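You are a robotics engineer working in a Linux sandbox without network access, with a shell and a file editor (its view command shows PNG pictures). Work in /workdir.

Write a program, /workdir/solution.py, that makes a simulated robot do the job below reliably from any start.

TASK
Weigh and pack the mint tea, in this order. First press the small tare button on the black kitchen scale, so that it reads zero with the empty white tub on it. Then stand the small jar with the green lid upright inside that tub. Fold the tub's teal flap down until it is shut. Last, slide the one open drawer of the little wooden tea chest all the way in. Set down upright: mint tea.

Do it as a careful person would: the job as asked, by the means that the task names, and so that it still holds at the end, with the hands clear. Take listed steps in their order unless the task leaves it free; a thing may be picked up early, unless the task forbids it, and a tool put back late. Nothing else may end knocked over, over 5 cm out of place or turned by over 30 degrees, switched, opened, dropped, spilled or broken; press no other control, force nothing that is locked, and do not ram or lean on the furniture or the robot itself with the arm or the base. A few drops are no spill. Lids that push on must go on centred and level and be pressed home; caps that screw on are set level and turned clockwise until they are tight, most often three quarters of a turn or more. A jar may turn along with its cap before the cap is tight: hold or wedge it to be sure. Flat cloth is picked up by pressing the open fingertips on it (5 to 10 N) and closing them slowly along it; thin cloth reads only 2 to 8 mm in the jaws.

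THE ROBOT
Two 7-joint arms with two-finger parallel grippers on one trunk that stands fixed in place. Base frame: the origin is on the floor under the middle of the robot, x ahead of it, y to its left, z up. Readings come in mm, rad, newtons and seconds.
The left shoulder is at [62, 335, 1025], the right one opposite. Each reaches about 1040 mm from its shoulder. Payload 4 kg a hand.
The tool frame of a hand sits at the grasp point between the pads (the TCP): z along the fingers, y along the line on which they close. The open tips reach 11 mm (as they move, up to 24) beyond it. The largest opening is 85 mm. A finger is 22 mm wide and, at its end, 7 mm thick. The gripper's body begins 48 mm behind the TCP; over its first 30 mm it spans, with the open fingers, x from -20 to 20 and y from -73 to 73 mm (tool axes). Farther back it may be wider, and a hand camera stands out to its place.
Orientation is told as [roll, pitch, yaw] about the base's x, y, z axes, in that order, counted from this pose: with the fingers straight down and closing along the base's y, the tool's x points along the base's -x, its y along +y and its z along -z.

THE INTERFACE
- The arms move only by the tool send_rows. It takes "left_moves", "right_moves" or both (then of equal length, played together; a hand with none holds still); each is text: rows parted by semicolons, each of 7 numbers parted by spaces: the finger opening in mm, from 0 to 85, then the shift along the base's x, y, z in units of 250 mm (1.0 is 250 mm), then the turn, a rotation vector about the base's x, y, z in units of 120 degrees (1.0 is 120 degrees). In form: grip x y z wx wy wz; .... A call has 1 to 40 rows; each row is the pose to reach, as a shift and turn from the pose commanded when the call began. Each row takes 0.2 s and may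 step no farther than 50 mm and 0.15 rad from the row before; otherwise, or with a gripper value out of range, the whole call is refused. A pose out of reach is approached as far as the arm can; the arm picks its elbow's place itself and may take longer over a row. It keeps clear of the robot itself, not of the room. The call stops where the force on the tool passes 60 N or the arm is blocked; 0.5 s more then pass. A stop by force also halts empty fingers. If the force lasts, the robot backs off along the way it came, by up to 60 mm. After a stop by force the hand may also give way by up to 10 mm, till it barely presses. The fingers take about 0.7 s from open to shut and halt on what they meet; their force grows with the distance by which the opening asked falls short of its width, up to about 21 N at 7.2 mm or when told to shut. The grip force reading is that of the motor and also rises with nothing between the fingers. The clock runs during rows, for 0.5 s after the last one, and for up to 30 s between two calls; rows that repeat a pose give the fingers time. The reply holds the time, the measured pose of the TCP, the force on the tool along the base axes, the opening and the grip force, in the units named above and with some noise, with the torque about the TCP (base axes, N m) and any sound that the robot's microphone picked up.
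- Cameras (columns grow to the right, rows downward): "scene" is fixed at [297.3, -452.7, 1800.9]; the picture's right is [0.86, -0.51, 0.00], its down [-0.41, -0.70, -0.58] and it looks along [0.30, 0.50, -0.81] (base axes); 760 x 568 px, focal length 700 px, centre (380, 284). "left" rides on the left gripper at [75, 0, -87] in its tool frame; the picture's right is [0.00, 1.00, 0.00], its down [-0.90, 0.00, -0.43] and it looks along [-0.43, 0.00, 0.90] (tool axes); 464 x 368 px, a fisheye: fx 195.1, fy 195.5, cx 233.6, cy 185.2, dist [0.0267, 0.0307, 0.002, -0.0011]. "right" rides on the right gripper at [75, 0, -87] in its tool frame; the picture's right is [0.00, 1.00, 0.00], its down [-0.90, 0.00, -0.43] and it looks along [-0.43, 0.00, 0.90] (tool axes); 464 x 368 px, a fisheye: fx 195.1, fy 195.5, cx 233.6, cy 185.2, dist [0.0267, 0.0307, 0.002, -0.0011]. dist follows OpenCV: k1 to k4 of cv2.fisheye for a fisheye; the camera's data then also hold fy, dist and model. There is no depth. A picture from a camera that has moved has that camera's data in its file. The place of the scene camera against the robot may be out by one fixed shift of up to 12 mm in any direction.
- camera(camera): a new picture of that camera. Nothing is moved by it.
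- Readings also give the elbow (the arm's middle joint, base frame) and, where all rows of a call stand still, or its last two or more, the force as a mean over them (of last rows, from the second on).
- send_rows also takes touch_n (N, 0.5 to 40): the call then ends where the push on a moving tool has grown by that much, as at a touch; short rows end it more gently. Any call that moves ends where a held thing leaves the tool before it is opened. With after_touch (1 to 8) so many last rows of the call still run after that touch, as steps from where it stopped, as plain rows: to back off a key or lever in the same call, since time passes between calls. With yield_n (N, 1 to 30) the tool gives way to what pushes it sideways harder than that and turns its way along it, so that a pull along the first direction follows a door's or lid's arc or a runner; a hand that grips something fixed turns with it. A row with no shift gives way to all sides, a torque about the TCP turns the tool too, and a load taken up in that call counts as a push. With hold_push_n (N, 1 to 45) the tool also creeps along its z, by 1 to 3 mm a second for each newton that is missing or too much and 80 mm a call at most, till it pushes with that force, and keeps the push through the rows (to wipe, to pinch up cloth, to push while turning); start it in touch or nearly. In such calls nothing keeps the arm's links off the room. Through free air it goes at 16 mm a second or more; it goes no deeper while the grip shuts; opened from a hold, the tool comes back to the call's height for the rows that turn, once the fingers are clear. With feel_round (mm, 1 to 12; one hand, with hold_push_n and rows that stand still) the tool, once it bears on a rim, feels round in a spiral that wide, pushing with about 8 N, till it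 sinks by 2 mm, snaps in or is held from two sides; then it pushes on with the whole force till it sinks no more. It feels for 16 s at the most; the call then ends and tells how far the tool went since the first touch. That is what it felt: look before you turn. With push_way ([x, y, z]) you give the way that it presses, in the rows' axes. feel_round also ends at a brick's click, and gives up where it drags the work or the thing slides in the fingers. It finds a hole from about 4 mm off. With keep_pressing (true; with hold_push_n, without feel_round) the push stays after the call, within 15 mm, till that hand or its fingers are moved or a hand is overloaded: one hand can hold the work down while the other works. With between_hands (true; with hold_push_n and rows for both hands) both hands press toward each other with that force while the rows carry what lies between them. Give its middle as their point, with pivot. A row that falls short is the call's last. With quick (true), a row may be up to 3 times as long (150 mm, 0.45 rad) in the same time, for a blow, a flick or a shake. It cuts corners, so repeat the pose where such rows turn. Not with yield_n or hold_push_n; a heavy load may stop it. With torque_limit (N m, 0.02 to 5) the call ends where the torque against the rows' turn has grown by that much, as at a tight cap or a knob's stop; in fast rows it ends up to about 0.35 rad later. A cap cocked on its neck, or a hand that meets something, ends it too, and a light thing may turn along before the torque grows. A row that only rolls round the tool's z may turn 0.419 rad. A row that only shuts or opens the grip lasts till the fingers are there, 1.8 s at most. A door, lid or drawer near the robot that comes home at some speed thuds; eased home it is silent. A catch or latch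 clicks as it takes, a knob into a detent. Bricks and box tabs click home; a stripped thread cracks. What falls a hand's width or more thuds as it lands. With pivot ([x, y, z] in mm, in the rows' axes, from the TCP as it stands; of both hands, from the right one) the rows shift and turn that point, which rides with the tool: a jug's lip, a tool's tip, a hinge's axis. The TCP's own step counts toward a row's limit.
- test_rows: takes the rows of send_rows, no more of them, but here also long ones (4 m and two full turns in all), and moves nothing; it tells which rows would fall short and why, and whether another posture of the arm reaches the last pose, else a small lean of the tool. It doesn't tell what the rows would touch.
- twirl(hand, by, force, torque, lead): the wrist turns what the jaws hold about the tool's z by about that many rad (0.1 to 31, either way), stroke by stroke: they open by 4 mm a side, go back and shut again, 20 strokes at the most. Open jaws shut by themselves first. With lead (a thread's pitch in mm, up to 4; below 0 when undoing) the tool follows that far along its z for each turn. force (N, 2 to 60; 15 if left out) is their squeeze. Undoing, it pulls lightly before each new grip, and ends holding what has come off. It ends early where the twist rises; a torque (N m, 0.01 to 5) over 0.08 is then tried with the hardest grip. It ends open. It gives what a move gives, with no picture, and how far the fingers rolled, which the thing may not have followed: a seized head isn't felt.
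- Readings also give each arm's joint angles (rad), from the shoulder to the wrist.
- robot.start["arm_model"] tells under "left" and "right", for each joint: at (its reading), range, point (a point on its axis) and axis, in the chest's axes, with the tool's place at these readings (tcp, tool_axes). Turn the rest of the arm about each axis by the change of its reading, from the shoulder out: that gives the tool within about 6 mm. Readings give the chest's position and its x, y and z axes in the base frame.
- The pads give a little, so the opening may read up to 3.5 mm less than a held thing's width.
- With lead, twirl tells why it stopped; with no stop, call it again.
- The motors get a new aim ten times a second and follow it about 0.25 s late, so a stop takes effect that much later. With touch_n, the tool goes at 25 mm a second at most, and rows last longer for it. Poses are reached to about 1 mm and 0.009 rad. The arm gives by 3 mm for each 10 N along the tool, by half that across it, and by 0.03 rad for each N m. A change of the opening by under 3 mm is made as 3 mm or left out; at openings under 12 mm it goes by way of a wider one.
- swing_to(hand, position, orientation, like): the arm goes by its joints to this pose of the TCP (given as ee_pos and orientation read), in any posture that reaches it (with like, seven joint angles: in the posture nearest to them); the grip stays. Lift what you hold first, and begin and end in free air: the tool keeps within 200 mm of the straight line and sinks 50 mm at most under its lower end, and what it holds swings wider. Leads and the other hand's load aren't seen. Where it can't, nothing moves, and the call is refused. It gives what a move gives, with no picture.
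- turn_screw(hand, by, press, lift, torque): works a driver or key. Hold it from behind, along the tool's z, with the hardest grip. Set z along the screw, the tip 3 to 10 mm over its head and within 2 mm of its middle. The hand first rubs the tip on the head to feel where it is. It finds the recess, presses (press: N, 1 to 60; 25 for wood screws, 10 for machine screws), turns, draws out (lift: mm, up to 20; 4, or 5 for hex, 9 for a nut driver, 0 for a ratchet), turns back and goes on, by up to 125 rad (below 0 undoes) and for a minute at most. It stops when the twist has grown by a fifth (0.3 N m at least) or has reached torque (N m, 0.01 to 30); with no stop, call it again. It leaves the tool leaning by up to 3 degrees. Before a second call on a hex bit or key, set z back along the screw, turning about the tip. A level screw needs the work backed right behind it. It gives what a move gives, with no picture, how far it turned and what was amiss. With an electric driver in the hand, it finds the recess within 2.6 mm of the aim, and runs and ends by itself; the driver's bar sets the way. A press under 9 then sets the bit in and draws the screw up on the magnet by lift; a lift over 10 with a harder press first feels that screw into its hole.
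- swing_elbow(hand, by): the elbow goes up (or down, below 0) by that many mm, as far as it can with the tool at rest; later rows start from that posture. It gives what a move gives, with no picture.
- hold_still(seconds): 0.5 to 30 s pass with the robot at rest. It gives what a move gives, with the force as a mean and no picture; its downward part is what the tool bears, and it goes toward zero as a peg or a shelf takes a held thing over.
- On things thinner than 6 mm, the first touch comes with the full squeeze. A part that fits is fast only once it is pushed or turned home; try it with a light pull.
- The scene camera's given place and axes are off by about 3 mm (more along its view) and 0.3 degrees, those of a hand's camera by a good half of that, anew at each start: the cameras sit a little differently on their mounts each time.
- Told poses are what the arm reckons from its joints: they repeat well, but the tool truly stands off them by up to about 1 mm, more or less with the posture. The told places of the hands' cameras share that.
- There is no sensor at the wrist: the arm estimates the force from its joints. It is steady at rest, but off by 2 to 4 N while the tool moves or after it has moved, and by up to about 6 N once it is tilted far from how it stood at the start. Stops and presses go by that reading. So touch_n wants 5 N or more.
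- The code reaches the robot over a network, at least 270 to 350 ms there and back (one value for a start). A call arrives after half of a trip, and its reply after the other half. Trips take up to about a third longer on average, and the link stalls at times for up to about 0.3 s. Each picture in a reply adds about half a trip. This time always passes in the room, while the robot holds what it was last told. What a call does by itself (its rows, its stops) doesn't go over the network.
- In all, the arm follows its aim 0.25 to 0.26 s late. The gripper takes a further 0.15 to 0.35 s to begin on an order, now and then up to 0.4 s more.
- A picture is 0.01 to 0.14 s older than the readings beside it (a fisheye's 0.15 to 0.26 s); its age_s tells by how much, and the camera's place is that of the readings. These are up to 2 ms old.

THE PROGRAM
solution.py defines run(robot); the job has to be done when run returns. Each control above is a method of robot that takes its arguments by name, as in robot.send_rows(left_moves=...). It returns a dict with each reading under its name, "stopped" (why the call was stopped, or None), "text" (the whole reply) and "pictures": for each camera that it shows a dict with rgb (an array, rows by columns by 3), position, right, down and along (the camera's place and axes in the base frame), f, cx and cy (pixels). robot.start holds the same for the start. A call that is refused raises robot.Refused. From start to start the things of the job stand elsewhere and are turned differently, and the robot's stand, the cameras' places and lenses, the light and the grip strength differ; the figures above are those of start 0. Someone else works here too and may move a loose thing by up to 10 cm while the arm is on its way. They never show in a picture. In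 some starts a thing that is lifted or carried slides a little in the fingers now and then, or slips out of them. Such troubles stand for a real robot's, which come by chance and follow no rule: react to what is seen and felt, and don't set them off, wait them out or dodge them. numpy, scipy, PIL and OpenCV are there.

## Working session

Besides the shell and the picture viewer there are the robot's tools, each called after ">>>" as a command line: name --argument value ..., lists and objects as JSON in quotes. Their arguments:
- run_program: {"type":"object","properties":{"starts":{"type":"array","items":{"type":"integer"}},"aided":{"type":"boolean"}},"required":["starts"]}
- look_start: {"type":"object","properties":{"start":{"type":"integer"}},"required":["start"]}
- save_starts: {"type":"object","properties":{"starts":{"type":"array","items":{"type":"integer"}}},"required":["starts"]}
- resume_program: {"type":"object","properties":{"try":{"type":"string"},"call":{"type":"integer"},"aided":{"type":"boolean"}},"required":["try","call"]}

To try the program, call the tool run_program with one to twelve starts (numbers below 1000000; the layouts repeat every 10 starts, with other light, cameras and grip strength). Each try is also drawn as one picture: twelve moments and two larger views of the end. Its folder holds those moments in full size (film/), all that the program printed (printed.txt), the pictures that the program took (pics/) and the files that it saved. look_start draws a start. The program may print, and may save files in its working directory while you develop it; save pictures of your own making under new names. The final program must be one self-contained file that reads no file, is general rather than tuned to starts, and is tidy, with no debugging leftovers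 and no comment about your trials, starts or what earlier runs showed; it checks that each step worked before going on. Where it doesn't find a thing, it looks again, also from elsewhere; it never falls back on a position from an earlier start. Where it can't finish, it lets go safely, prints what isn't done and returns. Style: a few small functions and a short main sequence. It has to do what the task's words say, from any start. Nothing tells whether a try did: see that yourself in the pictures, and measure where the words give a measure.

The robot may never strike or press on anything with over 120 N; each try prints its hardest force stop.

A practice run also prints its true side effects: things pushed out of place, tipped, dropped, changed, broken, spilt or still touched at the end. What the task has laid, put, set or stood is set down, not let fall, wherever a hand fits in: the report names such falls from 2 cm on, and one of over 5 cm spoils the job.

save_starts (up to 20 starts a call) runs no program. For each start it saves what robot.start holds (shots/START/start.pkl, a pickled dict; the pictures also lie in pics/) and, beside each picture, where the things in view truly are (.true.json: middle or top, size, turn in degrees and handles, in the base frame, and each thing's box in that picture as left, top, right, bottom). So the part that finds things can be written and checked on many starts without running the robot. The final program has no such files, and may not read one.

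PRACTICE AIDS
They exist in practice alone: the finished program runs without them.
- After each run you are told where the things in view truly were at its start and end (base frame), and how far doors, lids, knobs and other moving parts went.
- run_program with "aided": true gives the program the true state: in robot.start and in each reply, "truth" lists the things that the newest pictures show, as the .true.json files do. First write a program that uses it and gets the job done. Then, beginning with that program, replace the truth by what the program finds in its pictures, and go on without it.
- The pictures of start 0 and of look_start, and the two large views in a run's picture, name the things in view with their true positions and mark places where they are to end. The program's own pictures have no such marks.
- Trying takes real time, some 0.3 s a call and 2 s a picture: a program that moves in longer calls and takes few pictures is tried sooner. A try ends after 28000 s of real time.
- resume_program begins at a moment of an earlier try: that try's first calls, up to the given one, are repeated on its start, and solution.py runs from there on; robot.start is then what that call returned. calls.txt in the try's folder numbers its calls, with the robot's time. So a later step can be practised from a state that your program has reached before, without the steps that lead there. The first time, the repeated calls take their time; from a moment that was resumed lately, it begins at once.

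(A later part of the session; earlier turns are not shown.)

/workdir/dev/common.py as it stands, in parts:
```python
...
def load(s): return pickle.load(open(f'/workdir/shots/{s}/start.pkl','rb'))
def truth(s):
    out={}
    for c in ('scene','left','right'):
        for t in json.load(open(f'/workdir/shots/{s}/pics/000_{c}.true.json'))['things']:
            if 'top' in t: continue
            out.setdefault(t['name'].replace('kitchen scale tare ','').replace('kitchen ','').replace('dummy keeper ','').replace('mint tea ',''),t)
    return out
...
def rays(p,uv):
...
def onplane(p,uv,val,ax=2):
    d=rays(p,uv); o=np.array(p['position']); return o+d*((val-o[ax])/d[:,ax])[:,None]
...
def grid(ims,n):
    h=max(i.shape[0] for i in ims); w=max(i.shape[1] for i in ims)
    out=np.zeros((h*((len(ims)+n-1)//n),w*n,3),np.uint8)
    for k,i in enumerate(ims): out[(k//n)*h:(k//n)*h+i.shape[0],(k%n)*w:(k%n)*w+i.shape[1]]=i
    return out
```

View /workdir/view/a.png

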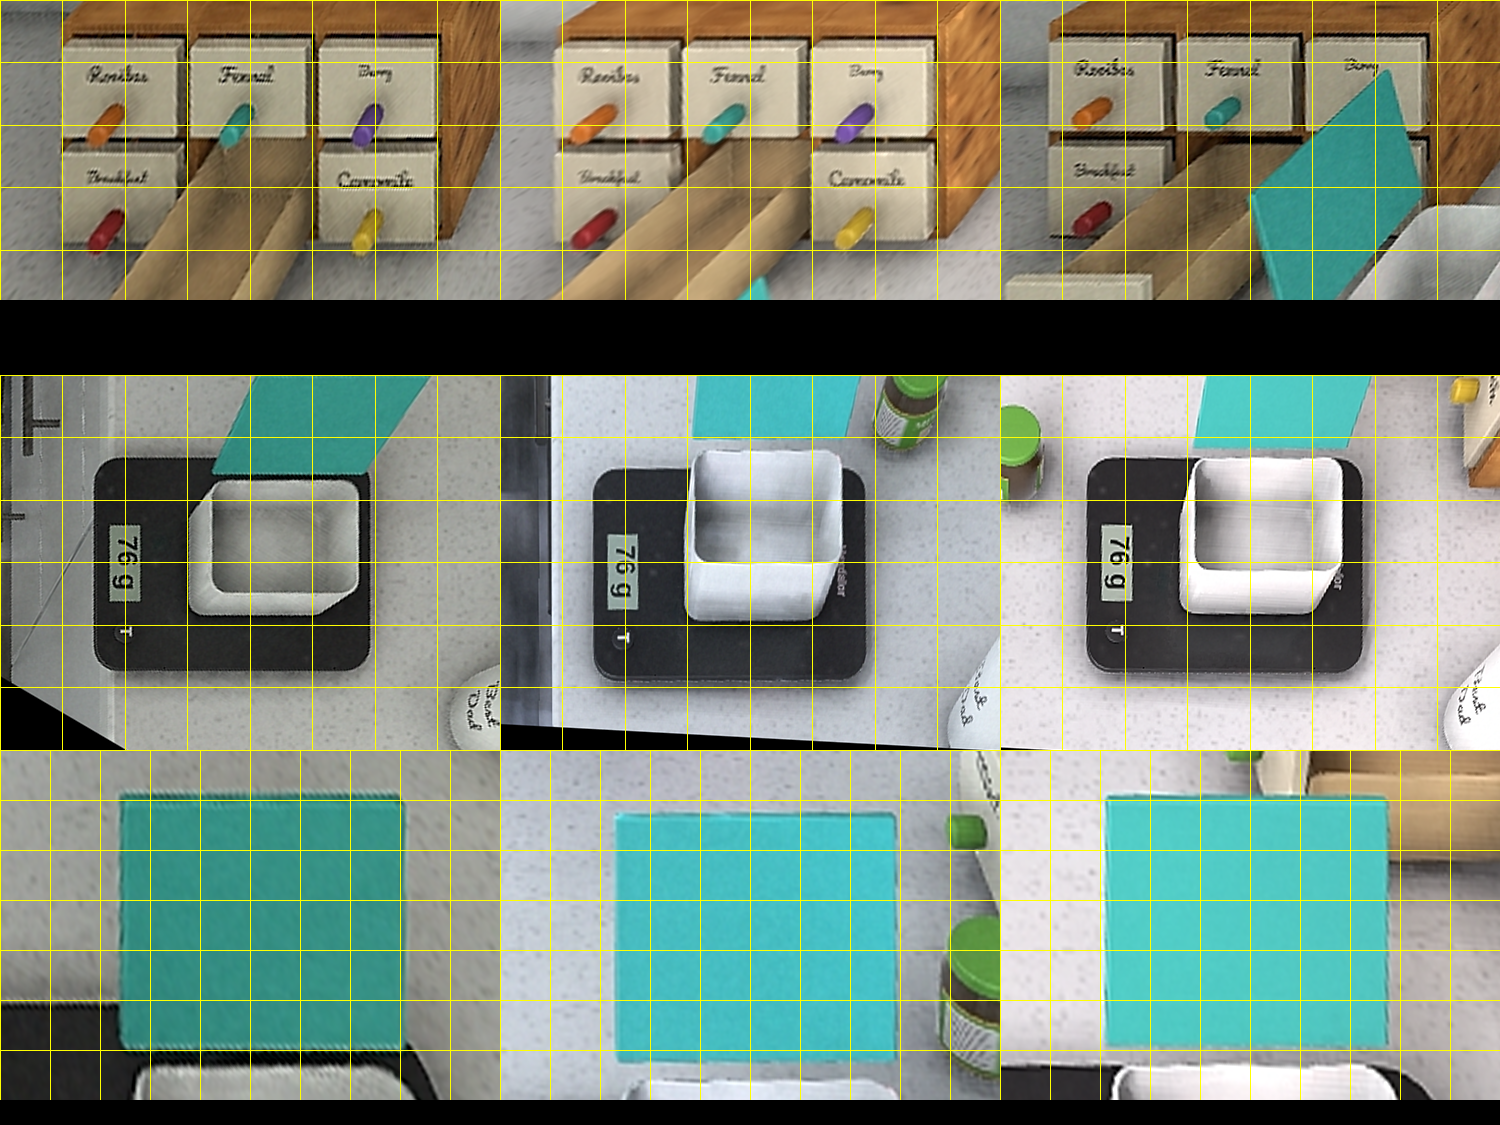

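```bash
cd /workdir/dev; cat > a.py <<'E'
from common import *
def tri(obs):
    A=np.zeros((3,3)); b=np.zeros(3)
    L=[]
    for s,uv in obs:
        p=load(s)['pictures']['scene']; k=np.array(truth(s)['drawer']['handles'][0])-[780,50,971]
        d=rays(p,uv)[0]; o=np.array(p['position'])-k; M=np.eye(3)-np.outer(d,d); A+=M; b+=M@o; L.append((M,o))
    x=np.linalg.solve(A,b); return x.round(),[np.linalg.norm(M@(x-o)).round() for M,o in L]
print('cab',tri([(1,(531,455)),(8,(661,262))]))
print('cab',tri([(1,(531,455)),(8,(663,240))]))
print('boiler',tri([(1,(606,62)),(8,(612,60)),(9,(652,66))]))
print('susan knob',tri([(0,(355,62)),(1,(474,133)),(2,(490,163)),(6,(204,187))]))
print('susan orange',tri([(0,(366,123)),(1,(457,185)),(2,(477,222)),(6,(222,243))]))
print('susan white',tri([(0,(403,96)),(1,(506,176)),(2,(531,210)),(6,(259,221))]))
print('chest corner',tri([(0,(739,169)),(4,(731,181)),(6,(607,215))]))
print('chest corner',tri([(0,(513,79)),(4,(496,96)),(6,(370,174))]))
print('mug',tri([(0,(674,399)),(8,(612,413)),(6,(707,345))]))
print('alarm handle',tri([(6,(680,163)),(9,(760,290))]))
p=load(0)['pictures']['scene']
print(onplane(p,[(290,128),(425,128),(358,176),(320,350),(450,565)],955))
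print(onplane(p,[(320,350),(450,565),(700,250)],940))
E
python3 a.py
```

```text
cab (array([ 769., -361., 1372.]), [np.float64(4.0), np.float64(4.0)])
cab (array([ 760., -373., 1409.]), [np.float64(1.0), np.float64(1.0)])
boiler (array([ 830.,  -64., 1505.]), [np.float64(80.0), np.float64(51.0), np.float64(30.0)])
susan knob (array([ 736.,  375., 1102.]), [np.float64(2.0), np.float64(6.0), np.float64(10.0), np.float64(4.0)])
susan orange (array([ 711.,  297., 1047.]), [np.float64(1.0), np.float64(5.0), np.float64(9.0), np.float64(3.0)])
susan white (array([ 800.,  331., 1041.]), [np.float64(1.0), np.float64(6.0), np.float64(9.0), np.float64(4.0)])
chest corner (array([1048., -113., 1131.]), [np.float64(3.0), np.float64(2.0), np.float64(5.0)])
chest corner (array([ 896.,  184., 1137.]), [np.float64(2.0), np.float64(2.0), np.float64(3.0)])
mug (array([ 738., -369., 1180.]), [np.float64(50.0), np.float64(28.0), np.float64(36.0)])
alarm handle (array([ 844., -313., 1316.]), [np.float64(22.0), np.float64(22.0)])
[[ 639.69314024  447.454537    955.        ]
 [ 846.29408001  326.41052327  955.        ]
 [ 685.97250891  283.56912039  955.        ]
 [ 475.56304233   17.05200303  955.        ]
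 [ 472.65196113 -313.39515228  955.        ]]
[[ 478.72410821   25.38192388  940.        ]
 [ 475.761406   -310.92491618  940.        ]
 [1077.39974716 -115.36101703  940.        ]]
```

```bash
cd /workdir; cat > dev/lib1.py <<'E'
import numpy as np, pickle
from scipy.spatial.transform import Rotation as Rot
UP=np.array([0,0,1.]); DOWN_TOOL=Rot.from_euler('y',180,degrees=True)
def aim(heading,tilt,spin=180):
    return Rot.from_euler('zyz',[spin,-tilt,heading],degrees=True)*DOWN_TOOL
class Arm:
    def __init__(s,robot,side):
        s.robot,s.side=robot,side; s.read(robot.start); s.grip=85 if s.gap>80 else 0
    def read(s,r):
        s.r=r; k=s.side+'_'
        s.pos=np.array(r[k+'ee_pos']); s.rot=Rot.from_euler('xyz',r[k+'orientation'])*DOWN_TOOL
        s.gap=r[k+'finger_gap']; s.force=np.array(r[k+'wrist_force'])
    def path(s,poses,grip=None,step=35,tag='',**kw):
        if grip is not None: s.grip=grip
        way=[]; p,R=s.pos,s.rot
        for q,Q in poses:
            Q=R if Q is None else Q; q=np.array(q,float)
            w=(Q*R.inv()).as_rotvec(); n=int(max(1,np.ceil(np.linalg.norm(q-p)/step),np.ceil(np.linalg.norm(w)/.13)))
            way+=[(p+(q-p)*t,Rot.from_rotvec(w*t)*R) for t in np.arange(1,n+1)/n]; p,R=q,Q
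        while way:
            part,way=way[:40],way[40:]
            rows=';'.join(' '.join(f'{v:.5f}' for v in [s.grip,*((q-s.pos)/250),*((Q*s.rot.inv()).as_rotvec(degrees=True)/120)]) for q,Q in part)
            r=s.robot.send_rows(**{s.side+'_moves':rows},**kw); s.read(r)
            print(tag,s.side,'t',r['time'],'pos',s.pos,'err',(s.pos-part[-1][0]).round(1),round(np.degrees((s.rot*part[-1][1].inv()).magnitude()),1),'F',s.force,'gap',s.gap,'q',r[s.side+'_joint angles'],'elbow',r[s.side+'_elbow'],'stop',r['stopped'],list(r.get('pictures',{})), [l for l in r['text'].split('\n') if not l.startswith(('left_','right_','time','chest'))])
            if r['stopped']: break
        return r
    def go(s,p,R=None,**kw): return s.path([(p,R)],**kw)
def things(r,T=None):
    T={} if T is None else T
    for t in r.get('truth',[]):
        if 'top' in t: continue
        T[t['name'].replace('kitchen scale tare ','').replace('kitchen ','').replace('dummy keeper ','').replace('mint tea ','')]=t
    return T
E
cat > dev/main1.py <<'E'
def run(robot):
    L,R=Arm(robot,'left'),Arm(robot,'right')
    print(type(robot.start['truth']))
    T=things(robot.start)
    def snap(c='right'):
        r=robot.camera(camera=c); things(r,T); print('   ',{k:(v['centre'],v.get('now',v.get('tilt'))) for k,v in T.items()}); return r
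    L.path([([350,300,1250],aim(0,0,60)),([380,480,1250],aim(0,10,130))])
    L.go([420,480,1250],aim(-20,25))
    R.path([([380,-200,1250],aim(0,0,-60)),([400,-200,1250],aim(0,10,-130))])
    b=np.array(T['button']['handles'][0]); tub=b+[104,55,0]
    R.go(tub+[-50,-20,200],aim(15,28)); snap(); snap('scene'); snap('left')
    Q=aim(20,25); z=Q.apply([0,0,1])
    R.go(b+[0,0,60]-24*z,Q,grip=0); snap()
    R.go(b+[0,0,15]-24*z,Q); snap()
    R.go(b+[0,0,-5]-24*z,Q,step=2,touch_n=6,tag='tare'); snap()
    R.go(b+[0,0,60]-24*z,Q); snap()
    j=np.array(T['jar']['centre'],float)+[0,0,26]
    Q=aim(25,35); z=Q.apply([0,0,1])
    R.path([(b+[0,0,220],None),(j+[-20,0,190],Q)],grip=85); snap()
    R.go(j+[0,0,70],Q); snap()
    j=np.array(T['jar']['centre'],float)+[0,0,26]
    R.go(j+[0,0,-3],Q,step=15); snap()
    R.go(R.pos,grip=0,tag='grip'); snap()
    R.go(R.pos+[0,0,30],step=10); snap()
    Q=aim(55,35)
    R.path([(j+[0,0,200],None),(tub+[0,-40,230],Q),(tub+[0,0,130],Q)],step=25); snap(); snap('scene')
    R.go(tub+[0,0,60],step=12); snap()
    R.go(tub+[0,0,40],step=2,touch_n=6,tag='place'); snap(); snap('scene')
    R.go(R.pos,grip=58); snap()
    R.go(R.pos+[0,-10,170],step=15); snap()
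    h=tub+[0,45,60]
    Q=aim(10,28); z=Q.apply([0,0,1])
    def arc(a,r=82,off=8):
        a=np.radians(a); return h+r*np.array([0,-np.cos(a),np.sin(a)])+off*np.array([0,np.sin(a),np.cos(a)])-24*z
    R.path([(h+[0,0,170],Q),(arc(118)+[0,0,70],Q),(arc(118),Q)],grip=0); snap()
    for a0 in (110,95,80,65,50,35,20):
        R.path([(arc(a),Q) for a in (a0,a0-5,a0-10)],step=8,tag='flap'); snap('scene')
    R.go(arc(0,off=-4),step=2,touch_n=10,tag='flap press'); snap('scene')
    R.go(R.pos+[0,0,100]); snap()
    R.go([450,-300,1250],aim(0,25)); snap('scene')
    k=np.array(T['drawer']['handles'][0],float)
    Q=aim(-10,50); z=Q.apply([0,0,1])
    L.path([(k+[-150,50,220],aim(-10,35)),(k+[-80,0,100],Q)]); snap('left')
    L.go(k+[-35,0,0]-24*z,Q,grip=0); snap('left')
    L.go(k+[130,0,0]-24*z,Q,step=5,touch_n=25,tag='drawer'); snap('left'); snap('scene')
    L.go(L.pos+[-80,0,60]); snap('left')
    L.go([450,350,1250],aim(-10,25)); snap('scene')
E
cat dev/lib1.py dev/main1.py > solution.py
```

```text
(no output)
```

>>> run_program --starts '[0]' --aided true

```text
start 0: the program ran to its end; ended at 106 s after 70 calls; force stops 0; side effects: cotton tub was pushed out of place; picture: runs/002_start0/film.png
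truly, at the start (base frame, mm): kitchen scale tare button middle [489.0, -235.0, 959.0], slid to -0.0 (shut 0.0, open 2.0); mint tea jar middle [662.0, 151.0, 966.0], turned -62.0 degrees; dummy keeper tub top [593.0, -180.0, 961.0], turned 0.0 degrees; dummy keeper lid middle [593.0, -122.0, 1071.0], turned to 105.0 degrees (shut 0.0, open 105.0); mint tea drawer middle [846.0, 50.0, 972.0], slid to 115.0 (shut 0.0, open 115.0); dummy keeper tub middle [593.0, -180.0, 988.0], turned 0.0 degrees; kitchen scale middle [575.0, -180.0, 949.0], turned -90.0 degrees
truly, at the end (base frame, mm): kitchen scale tare button middle [489.0, -235.0, 959.0], slid to -0.0 (shut 0.0, open 2.0); mint tea jar middle [685.0, 123.0, 966.0], turned -59.0 degrees; dummy keeper lid middle [577.0, -322.0, 1012.0], turned to 2.6 degrees (shut 0.0, open 105.0); mint tea drawer middle [976.0, 49.0, 972.0], slid to 0.0 (shut 0.0, open 115.0); dummy keeper tub middle [577.0, -308.0, 979.0], turned -1.0 degrees; kitchen scale middle [575.0, -180.0, 949.0], turned -90.0 degrees; mango baby food middle [716.0, 316.0, 995.0], turned -18.0 degrees; baby jar carousel middle [740.0, 390.0, 969.0], turned to -0.0 degrees (shut 0.0, open 360.0); parsnip baby food middle [803.0, 344.0, 995.0], turned 54.0 degrees; used tea mug middle [795.0, -317.0, 986.0], turned -90.0 degrees; plum baby food middle [803.0, 436.0, 995.0], turned 126.0 degrees
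truly, parts that move: kitchen scale tare button slides from 0 (shut) to 2 (open) mm: -0 at the start, -0 to 1.1 on the way, -0 at the end; dummy keeper lid turns from 0 (shut) to 105 (open) degrees: 105 at the start, 2.6 to 105 on the way, 2.6 at the end; mint tea drawer slides from 0 (shut) to 115 (open) mm: 115 at the start, -0 to 115 on the way, 0 at the end; baby jar carousel turns from 0 (shut) to 360 (open) degrees: -0 at the start, -0 to -0 on the way, -0 at the end; rooibos tea drawer slides from 0 (shut) to 115 (open) mm: 0 at the start, 0 to 0 on the way, 0 at the end; fennel tea drawer slides from 0 (shut) to 115 (open) mm: 0 at the start, 0 to 0 on the way, 0 at the end; breakfast tea drawer slides from 0 (shut) to 115 (open) mm: 0 at the start, 0 to 0 on the way, 0 at the end; vegetable top drawer slides from 0 (shut) to 420 (open) mm: 0 at the start, 0 to 0 on the way, 0 at the end
22.0, 1012.0], 2.6), 'drawer': ([976.0, 49.0, 972.0], 0.0), 'tub': ([577.0, -308.0, 979.0], 13), 'scale': ([575.0, -180.0, 949.0], 0), 'used tea mug': ([795.0, -317.0, 986.0], 0), 'used beaker': ([795.0, -450.0, 985.0], 0), 'mango baby food': ([716.0, 316.0, 995.0], 0), 'baby jar carousel': ([740.0, 390.0, 969.0], -0.0), 'berry tea jar': ([1028.0, -52.0, 1062.0], 0), 'parsnip baby food': ([803.0, 344.0, 995.0], 0), 'rooibos tea jar': ([1025.0, 151.0, 1062.0], 0), 'rooibos tea drawer': ([974.0, 151.0, 1055.0], 0.0), 'fennel tea jar': ([965.0, 49.0, 1062.0], 0), 'fennel tea drawer': ([976.0, 49.0, 1055.0], 0.0), 'breakfast tea jar': ([963.0, 151.0, 979.0], 0), 'plum baby food': ([803.0, 436.0, 995.0], 0), 'breakfast tea drawer': ([974.0, 151.0, 972.0], 0.0), 'vegetable top drawer': ([710.0, 220.0, 790.0], 0.0), 'camomile tea jar': ([966.0, -54.0, 979.0], 0), 'berry tea drawer': ([977.0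, -53.0, 1055.0], 0.0), 'camomile tea drawer': ([977.0, -53.0, 972.0], 0.0), 'used porridge bowl': ([795.0, -600.0, 965.0], 0), 'pine tea chest': ([1005.0, 49.0, 1027.0], 0)}
 left t 105.7 pos [ 449.9  349.1 1250. ] err [-0.1 -0.9  0. ] 0.3 F [-0.4  0.9  0.6] gap 0.0 q [-0.234, -0.091, -0.056, 1.384, -0.155, 1.435, 0.339] elbow [21.0, 326.0, 1444.2] stop None [] ["left joints allow a turn about the tool's z of: [2.793, -3.316]"]
    {'button': ([489.0, -235.0, 959.0], -0.0), 'jar': ([685.0, 123.0, 966.0], 0), 'lid': ([577.0, -322.0, 1012.0], 2.6), 'drawer': ([976.0, 49.0, 972.0], 0.0), 'tub': ([577.0, -308.0, 979.0], 13), 'scale': ([575.0, -180.0, 949.0], 0), 'used tea mug': ([795.0, -317.0, 986.0], 0), 'used beaker': ([795.0, -450.0, 985.0], 0), 'mango baby food': ([716.0, 316.0, 995.0], 0), 'baby jar carousel': ([740.0, 390.0, 969.0], -0.0), 'berry tea jar': ([1028.0, -52.0, 1062.0], 0), 'parsnip baby food': ([803.0, 344.0, 995.0], 0), 'rooibos tea jar': ([1025.0, 151.0, 1062.0], 0), 'rooibos tea drawer': ([974.0, 151.0, 1055.0], 0.0), 'fennel tea jar': ([965.0, 49.0, 1062.0], 0), 'fennel tea drawer': ([976.0, 49.0, 1055.0], 0.0), 'breakfast tea jar': ([963.0, 151.0, 979.0], 0), 'plum baby food': ([803.0, 436.0, 995.0], 0), 'breakfast tea drawer': ([974.0, 151.0, 972.0], 0.0), 'vegetable top drawer': ([710.0, 220.0, 790.0], 0.0), 'camomile tea jar': ([966.0, -54.0, 979.0], 0), 'berry tea drawer': ([977.0, -53.0, 1055.0], 0.0), 'camomile tea drawer': ([977.0, -53.0, 972.0], 0.0), 'used porridge bowl': ([795.0, -600.0, 965.0], 0), 'pine tea chest': ([1005.0, 49.0, 1027.0], 0)}
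```

View /workdir/runs/002_start0/film.png

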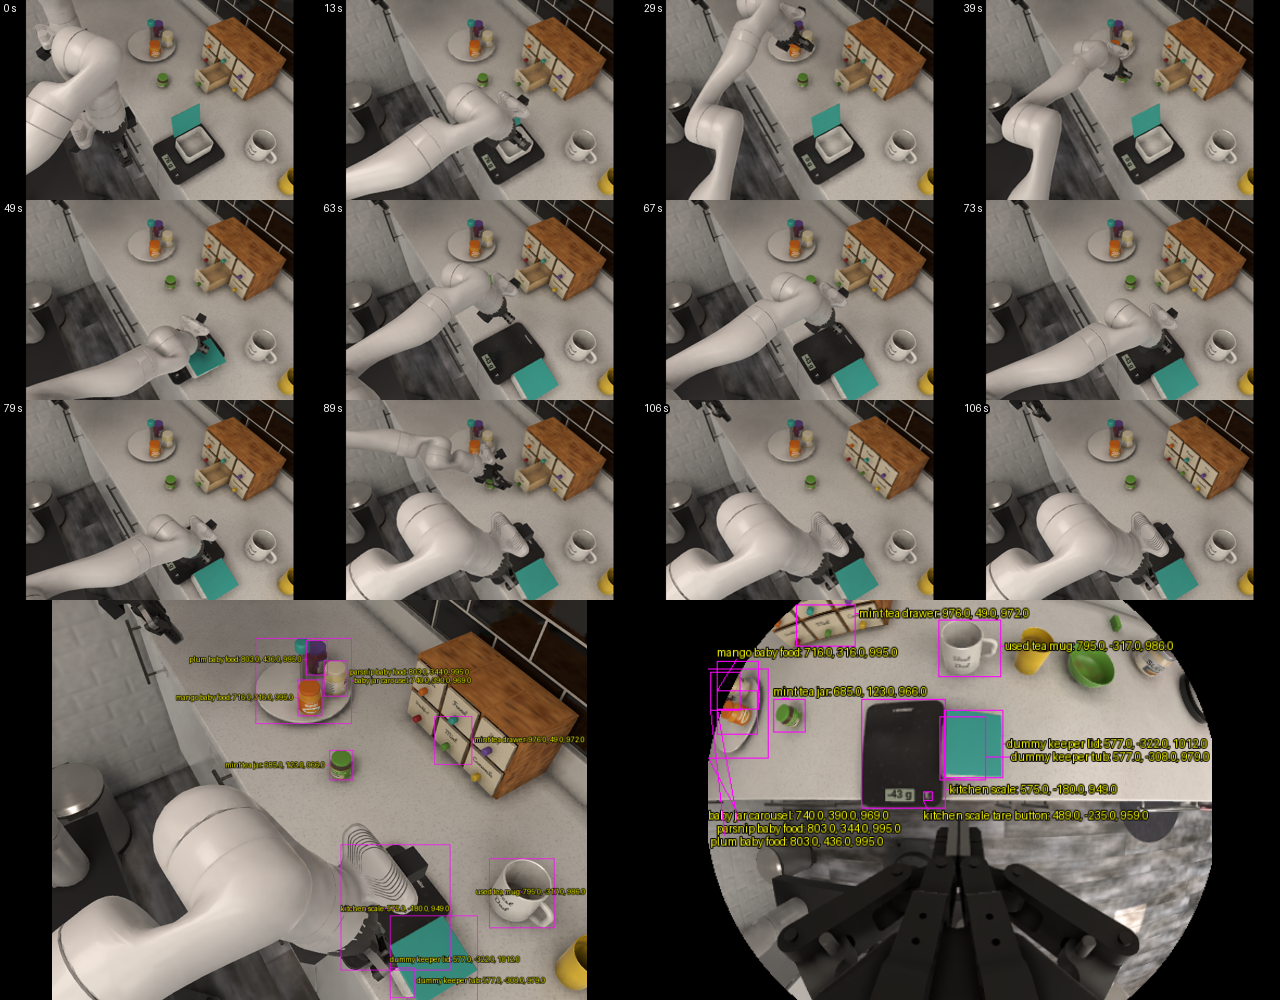

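```bash
cd /workdir/runs/002_start0; ls . pics | tr '\n' ' ' | sed 's/[0-9]*_[a-z]*.json//g; s/[0-9]*_[a-z]*.true.json//g' | cut -c1-1200; echo; python3 - <<'E'
import re,ast
for l in open('printed.txt'):
    if l.startswith('    {'):
        d=ast.literal_eval(l.strip()); print('      ',*[f'{k}:{[int(x) for x in d[k][0]]}{d[k][1]}' for k in ('button','jar','lid','tub','drawer') if k in d])
    else: print(re.sub(r' q \[.*elbow \[[^]]*\]','',re.sub(r'\["(left|right) joints allow[^"]*"\]','',l.rstrip()))[:260])
E
```

```text
.: calls.txt film film.png pics printed.txt solution.py  pics:  000_left.png  000_right.png  000_scene.png  007_right.png  008_scene.png  009_left.png  011_right.png  013_right.png  016_right.png  018_right.png  021_right.png  023_right.png  026_right.png  028_right.png  030_right.png  033_right.png  034_scene.png  037_right.png  039_right.png  040_scene.png  042_right.png  045_right.png  047_right.png  049_scene.png  051_scene.png  053_scene.png  055_scene.png  057_scene.png  059_scene.png  061_scene.png  063_scene.png  065_right.png  067_scene.png  069_left.png  072_left.png  075_left.png  076_scene.png  078_left.png  081_scene.png 

<class 'list'>
 left t 4.5 pos [ 380.4  480.1 1249.7] err [ 0.4  0.1 -0.3] 0.3 F [-0.8 -1.1  1.3] gap 85.1 stop None [] 
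 left t 6.3 pos [ 420.1  480.2 1251.2] err [0.1 0.2 1.2] 0.3 F [-0.2  0.7  0.5] gap 85.1 stop None [] 
 right t 10.9 pos [ 399.7 -200.1 1250.6] err [-0.3 -0.1  0.6] 0.3 F [-0.7 -1.3  0.4] gap 85.1 stop None [] 
 right t 13.0 pos [ 543.7 -200.1 1160.4] err [ 0.7 -0.1 -0.6] 0.6 F [-2.1  0.   0.3] gap 85.1 stop None [] 
       button:[489, -235, 959]-0.0 jar:[662, 151, 966]0 lid:[593, -122, 1071]105.0 tub:[593, -180, 988]0 drawer:[846, 50, 972]115.0
       button:[489, -235, 959]-0.0 jar:[662, 151, 966]0 lid:[593, -122, 1071]105.0 tub:[593, -180, 988]0 drawer:[846, 50, 972]115.0
       button:[489, -235, 959]-0.0 jar:[662, 151, 966]0 lid:[593, -122, 1071]105.0 tub:[593, -180, 988]0 drawer:[846, 50, 972]115.0
 right t 16.6 pos [ 478.8 -238.8 1042.5] err [-0.7 -0.3 -0.3] 0.4 F [-1.5 -2.2  0.4] gap 0.0 stop None [] 
       button:[489, -235, 959]-0.0 jar:[662, 151, 966]0 lid:[593, -122, 1071]105.0 tub:[593, -180, 988]0 drawer:[846, 50, 972]115.0
 right t 18.4 pos [ 479.6 -238.5  998.1] err [ 0.1 -0.   0.3] 0.4 F [ 0.9 -1.   1.4] gap 0.0 stop None [] 
       button:[489, -235, 959]-0.0 jar:[662, 151, 966]0 lid:[593, -122, 1071]105.0 tub:[593, -180, 988]0 drawer:[846, 50, 972]115.0
tare right t 21.9 pos [ 479.7 -238.4  985. ] err [0.2 0.1 7.2] 0.3 F [-1.9 -2.4  3.1] gap 0.0 stop stopped in row 11 (right hand): the force on the tool changed by as much as was asked; the commanded pose now lies on the row's line, as far along as the tool go
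       button:[489, -235, 958]1.1 jar:[662, 151, 966]0 lid:[593, -122, 1071]105.0 tub:[593, -180, 988]0 drawer:[846, 50, 972]115.0
 right t 23.7 pos [ 479.2 -237.7 1042.1] err [-0.3  0.8 -0.7] 0.3 F [ 0.1 -1.1 -2.1] gap 0.0 stop None [] 
       button:[489, -235, 959]-0.0 jar:[662, 151, 966]0 lid:[593, -122, 1071]105.0 tub:[593, -180, 988]0 drawer:[846, 50, 972]115.0
 right t 29.0 pos [ 642.2  150.1 1183.4] err [ 0.2 -0.9  1.4] 0.4 F [-1.4 -0.3 -0.8] gap 85.1 stop None [] 
       button:[489, -235, 959]-0.0 jar:[662, 151, 966]0 lid:[593, -122, 1071]105.0 tub:[593, -180, 988]0 drawer:[846, 50, 972]115.0
 right t 31.9 pos [ 662.7  151.5 1060. ] err [ 0.7  0.5 -2. ] 0.4 F [-1.2 -2.4  0.4] gap 85.1 stop None [] 
       button:[489, -235, 959]-0.0 jar:[662, 151, 966]0 lid:[593, -122, 1071]105.0 tub:[593, -180, 988]0 drawer:[846, 50, 972]115.0
 right t 34.2 pos [661.5 150.8 989.1] err [-0.5 -0.2  0.1] 0.1 F [-0.3 -1.6  1.8] gap 85.1 stop None [] 
       button:[489, -235, 959]-0.0 jar:[662, 151, 966]0 lid:[593, -122, 1071]105.0 tub:[593, -180, 988]0 drawer:[846, 50, 972]115.0
grip right t 37.0 pos [661.3 150.9 988.9] err [-0.2  0.1 -0.2] 0.1 F [-0.7 -1.4  2. ] gap 47.5 stop None [] 
       button:[489, -235, 959]-0.0 jar:[662, 152, 966]0 lid:[593, -122, 1071]105.0 tub:[593, -180, 988]0 drawer:[846, 50, 972]115.0
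 right t 39.0 pos [ 661.4  150.6 1018.9] err [ 0.1 -0.3  0. ] 0.1 F [-0.2 -0.9 -2.2] gap 47.5 stop None [] 
       button:[489, -235, 959]-0.0 jar:[662, 152, 996]0 lid:[593, -122, 1071]105.0 tub:[593, -180, 988]0 drawer:[846, 50, 972]115.0
 right t 41.1 pos [ 661.8  150.7 1111.8] err [ 68.8 330.7  20.8] 30.0 F [-2.  -0.4 -1.1] gap 0.4 stop stopped in row 4 (right hand): the held thing left the tool; the commanded pose is now the measured one [] ["right joints allow a turn about the tool's z of: 
       button:[489, -235, 959]-0.0 jar:[685, 123, 966]0 lid:[593, -122, 1071]105.0 tub:[593, -180, 988]0 drawer:[846, 50, 972]115.0
       button:[489, -235, 959]-0.0 jar:[685, 123, 966]0 lid:[593, -122, 1071]105.0 tub:[593, -180, 988]0 drawer:[846, 50, 972]115.0
 right t 49.0 pos [ 593.4 -179.7 1024.3] err [0.4 0.3 3.3] 0.4 F [0.5 0.2 3.8] gap 0.0 stop None [] 
       button:[489, -235, 959]-0.0 jar:[685, 123, 966]0 lid:[586, -243, 1024]2.6 tub:[586, -237, 988]0 drawer:[846, 50, 972]115.0
place right t 51.4 pos [ 592.8 -180.4 1017.8] err [-0.2 -0.4 16.8] 0.3 F [0.2 0.3 2.4] gap 0.0 stop stopped in row 5 (right hand): the force on the tool changed by as much as was asked; the commanded pose now lies on the row's line, as far along as the tool go
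       button:[489, -235, 959]-0.0 jar:[685, 123, 966]0 lid:[585, -247, 1024]2.6 tub:[586, -242, 988]0 drawer:[846, 50, 972]115.0
       button:[489, -235, 959]-0.0 jar:[685, 123, 966]0 lid:[585, -247, 1024]2.6 tub:[586, -242, 988]0 drawer:[846, 50, 972]115.0
 right t 54.2 pos [ 592.9 -180.  1017.3] err [ 0.1  0.4 -0.5] 0.1 F [ 1.5 -1.2  0.9] gap 58.3 stop None [] 
       button:[489, -235, 959]-0.0 jar:[685, 123, 966]0 lid:[586, -274, 1023]2.6 tub:[587, -266, 988]4 drawer:[846, 50, 972]115.0
 right t 58.0 pos [ 593.1 -190.  1187.9] err [0.2 0.  0.6] 0.1 F [ 0.2 -2.2 -1.2] gap 58.3 stop None [] 
       button:[489, -235, 959]-0.0 jar:[685, 123, 966]0 lid:[577, -322, 1012]2.6 tub:[577, -308, 979]13 drawer:[846, 50, 972]115.0
 right t 60.7 pos [ 581.7  -90.5 1111.4] err [-0.2  0.9  0.6] 0.1 F [-0.1 -1.3  0.4] gap 0.0 stop None [] 
       button:[489, -235, 959]-0.0 jar:[685, 123, 966]0 lid:[577, -322, 1012]2.6 tub:[577, -308, 979]13 drawer:[846, 50, 972]115.0
flap right t 62.9 pos [ 581.8 -115.7 1120.6] err [-0.1 -0.9 -1. ] 0.2 F [-1.   0.4  0.7] gap 0.0 stop None [] 
       button:[489, -235, 959]-0.0 jar:[685, 123, 966]0 lid:[577, -322, 1012]2.6 tub:[577, -308, 979]13 drawer:[846, 50, 972]115.0
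flap right t 64.8 pos [ 581.7 -136.4 1125.3] err [-0.2 -0.3  0.7] 0.4 F [ 1.3 -1.3  1. ] gap 0.0 stop None [] 
       button:[489, -235, 959]-0.0 jar:[685, 123, 966]0 lid:[577, -322, 1012]2.6 tub:[577, -308, 979]13 drawer:[846, 50, 972]115.0
flap right t 66.7 pos [ 582.3 -157.4 1121.7] err [ 0.4  0.1 -0.3] 0.2 F [0.  0.3 0.3] gap 0.0 stop None [] 
       button:[489, -235, 959]-0.0 jar:[685, 123, 966]0 lid:[577, -322, 1012]2.6 tub:[577, -308, 979]13 drawer:[846, 50, 972]115.0
flap right t 68.7 pos [ 582.4 -177.3 1113.8] err [ 0.5  0.1 -0.1] 0.3 F [-1.2 -2.4 -0.6] gap 0.0 stop None [] 
       button:[489, -235, 959]-0.0 jar:[685, 123, 966]0 lid:[577, -322, 1012]2.6 tub:[577, -308, 979]13 drawer:[846, 50, 972]115.0
flap right t 70.6 pos [ 581.  -194.6 1100.8] err [-0.9  0.  -0.2] 0.3 F [ 0.4 -1.6  1.3] gap 0.0 stop None [] 
       button:[489, -235, 959]-0.0 jar:[685, 123, 966]0 lid:[577, -322, 1012]2.6 tub:[577, -308, 979]13 drawer:[846, 50, 972]115.0
flap right t 72.6 pos [ 582.3 -207.7 1084.5] err [0.4 0.2 0.4] 0.4 F [-1.4 -1.9  0.3] gap 0.0 stop None [] 
       button:[489, -235, 959]-0.0 jar:[685, 123, 966]0 lid:[577, -322, 1012]2.6 tub:[577, -308, 979]13 drawer:[846, 50, 972]115.0
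flap right t 74.7 pos [ 582.  -216.9 1063.9] err [ 0.1 -0.6 -0.4] 0.2 F [-0.7 -1.5  0.9] gap 0.0 stop None [] 
       button:[489, -235, 959]-0.0 jar:[685, 123, 966]0 lid:[577, -322, 1012]2.6 tub:[577, -308, 979]13 drawer:[846, 50, 972]115.0
flap press right t 78.7 pos [ 582.2 -218.1 1037.8] err [ 0.3  0.9 -0.4] 0.1 F [-0.6 -0.8  0.6] gap 0.0 stop None [] 
       button:[489, -235, 959]-0.0 jar:[685, 123, 966]0 lid:[577, -322, 1012]2.6 tub:[577, -308, 979]13 drawer:[846, 50, 972]115.0
 right t 80.6 pos [ 581.4 -218.3 1139.4] err [-0.8 -0.2  1.6] 0.0 F [-1.9 -1.3  0.1] gap 0.0 stop None [] 
       button:[489, -235, 959]-0.0 jar:[685, 123, 966]0 lid:[577, -322, 1012]2.6 tub:[577, -308, 979]13 drawer:[846, 50, 972]115.0
 right t 83.1 pos [ 450.5 -300.3 1249.4] err [ 0.5 -0.3 -0.6] 0.2 F [-0.9 -0.1 -1.7] gap 0.0 stop None [] 
       button:[489, -235, 959]-0.0 jar:[685, 123, 966]0 lid:[577, -322, 1012]2.6 tub:[577, -308, 979]13 drawer:[846, 50, 972]115.0
 left t 88.2 pos [ 699.9   49.4 1070.7] err [-0.1 -0.6 -0.3] 0.1 F [0.5 0.5 1.5] gap 85.1 stop None [] 
       button:[489, -235, 959]-0.0 jar:[685, 123, 966]0 lid:[577, -322, 1012]2.6 tub:[577, -308, 979]13 drawer:[846, 50, 972]115.0
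 left t 90.7 pos [726.9  53.2 986.5] err [0.  0.  0.1] 0.1 F [0.8 0.4 1.8] gap 0.0 stop None [] 
       button:[489, -235, 959]-0.0 jar:[685, 123, 966]0 lid:[577, -322, 1012]2.6 tub:[577, -308, 979]13 drawer:[846, 50, 972]115.0
drawer left t 98.6 pos [882.6  50.3 990. ] err [-9.3 -2.9  3.6] 0.6 F [-21.4   2.4   5.5] gap 0.0 stop None [] ["left joints allow a turn about the tool's z of: [3.84, -3.316]", 'heard: thud']
       button:[489, -235, 959]-0.0 jar:[685, 123, 966]0 lid:[577, -322, 1012]2.6 tub:[577, -308, 979]13 drawer:[976, 49, 972]-0.0
       button:[489, -235, 959]-0.0 jar:[685, 123, 966]0 lid:[577, -322, 1012]2.6 tub:[577, -308, 979]13 drawer:[976, 49, 972]-0.0
 left t 101.2 pos [ 811.7   54.2 1046.5] err [ 9.1  3.9 -3.5] 0.6 F [0.1 0.7 2.3] gap 0.0 stop None [] 
       button:[489, -235, 959]-0.0 jar:[685, 123, 966]0 lid:[577, -322, 1012]2.6 tub:[577, -308, 979]13 drawer:[976, 49, 972]0.0
 left t 105.7 pos [ 449.9  349.1 1250. ] err [-0.1 -0.9  0. ] 0.3 F [-0.4  0.9  0.6] gap 0.0 stop None [] 
       button:[489, -235, 959]-0.0 jar:[685, 123, 966]0 lid:[577, -322, 1012]2.6 tub:[577, -308, 979]13 drawer:[976, 49, 972]0.0
```

```bash
cd /workdir/dev; cat > mont.py <<'E'
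import sys,glob
from common import *
d=sys.argv[1]; n=int(sys.argv[2]); ims=[]
for a in sys.argv[3:]:
    f=glob.glob(f'/workdir/runs/{d}*/pics/{int(a):03d}_*.png')[0]
    im=np.array(Image.open(f).convert('RGB'))
    if im.shape[1]>464: im=cv2.resize(im,(464,347),interpolation=cv2.INTER_AREA)
    cv2.putText(im,a,(4,16),0,.55,(255,255,0),1); ims.append(im)
Image.fromarray(grid(ims,n)).save('/workdir/view/a.png')
E
python3 mont.py 002 3 7 9 11 16 18 21 23 26 30 33 69 75; grep -n "stopped in row" ../runs/002_start0/printed.txt | sed 's/.*stop stopped/stopped/' | cut -c1-500; head -30 ../runs/002_start0/calls.txt | cut -c1-150
```

```text
stopped in row 11 (right hand): the force on the tool changed by as much as was asked; the commanded pose now lies on the row's line, as far along as the tool got [] ["right joints allow a turn about the tool's z of: [3.491, -2.793]", 'heard: click', "stopped in row 11 (right hand): the force on the tool changed by as much as was asked; the commanded pose now lies on the row's line, as far along as the tool got"]
stopped in row 4 (right hand): the held thing left the tool; the commanded pose is now the measured one [] ["right joints allow a turn about the tool's z of: [2.967, -3.665]", 'stopped in row 4 (right hand): the held thing left the tool; the commanded pose is now the measured one']
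stopped in row 5 (right hand): the force on the tool changed by as much as was asked; the commanded pose now lies on the row's line, as far along as the tool got [] ["right joints allow a turn about the tool's z of: [4.189, -3.84]", "stopped in row 5 (right hand): the force on the tool changed by as much as was asked; the commanded pose now lies on the row's line, as far along as the tool got"]
1 4.5 s send_rows
2 6.3 s send_rows
3 10.9 s send_rows
4 13.0 s send_rows
5 13.3 s camera
6 13.8 s camera
7 14.3 s camera
8 16.6 s send_rows
9 17.0 s camera
10 18.4 s send_rows
11 18.8 s camera
12 21.9 s send_rows
13 22.3 s camera
14 23.7 s send_rows
15 24.0 s camera
16 29.0 s send_rows
17 29.3 s camera
18 31.9 s send_rows
19 32.2 s camera
20 34.2 s send_rows
21 34.5 s camera
22 37.0 s send_rows
23 37.4 s camera
24 39.0 s send_rows
25 39.3 s camera
26 41.1 s send_rows
27 41.5 s camera
28 42.0 s camera
29 49.0 s send_rows
30 49.4 s camera
```

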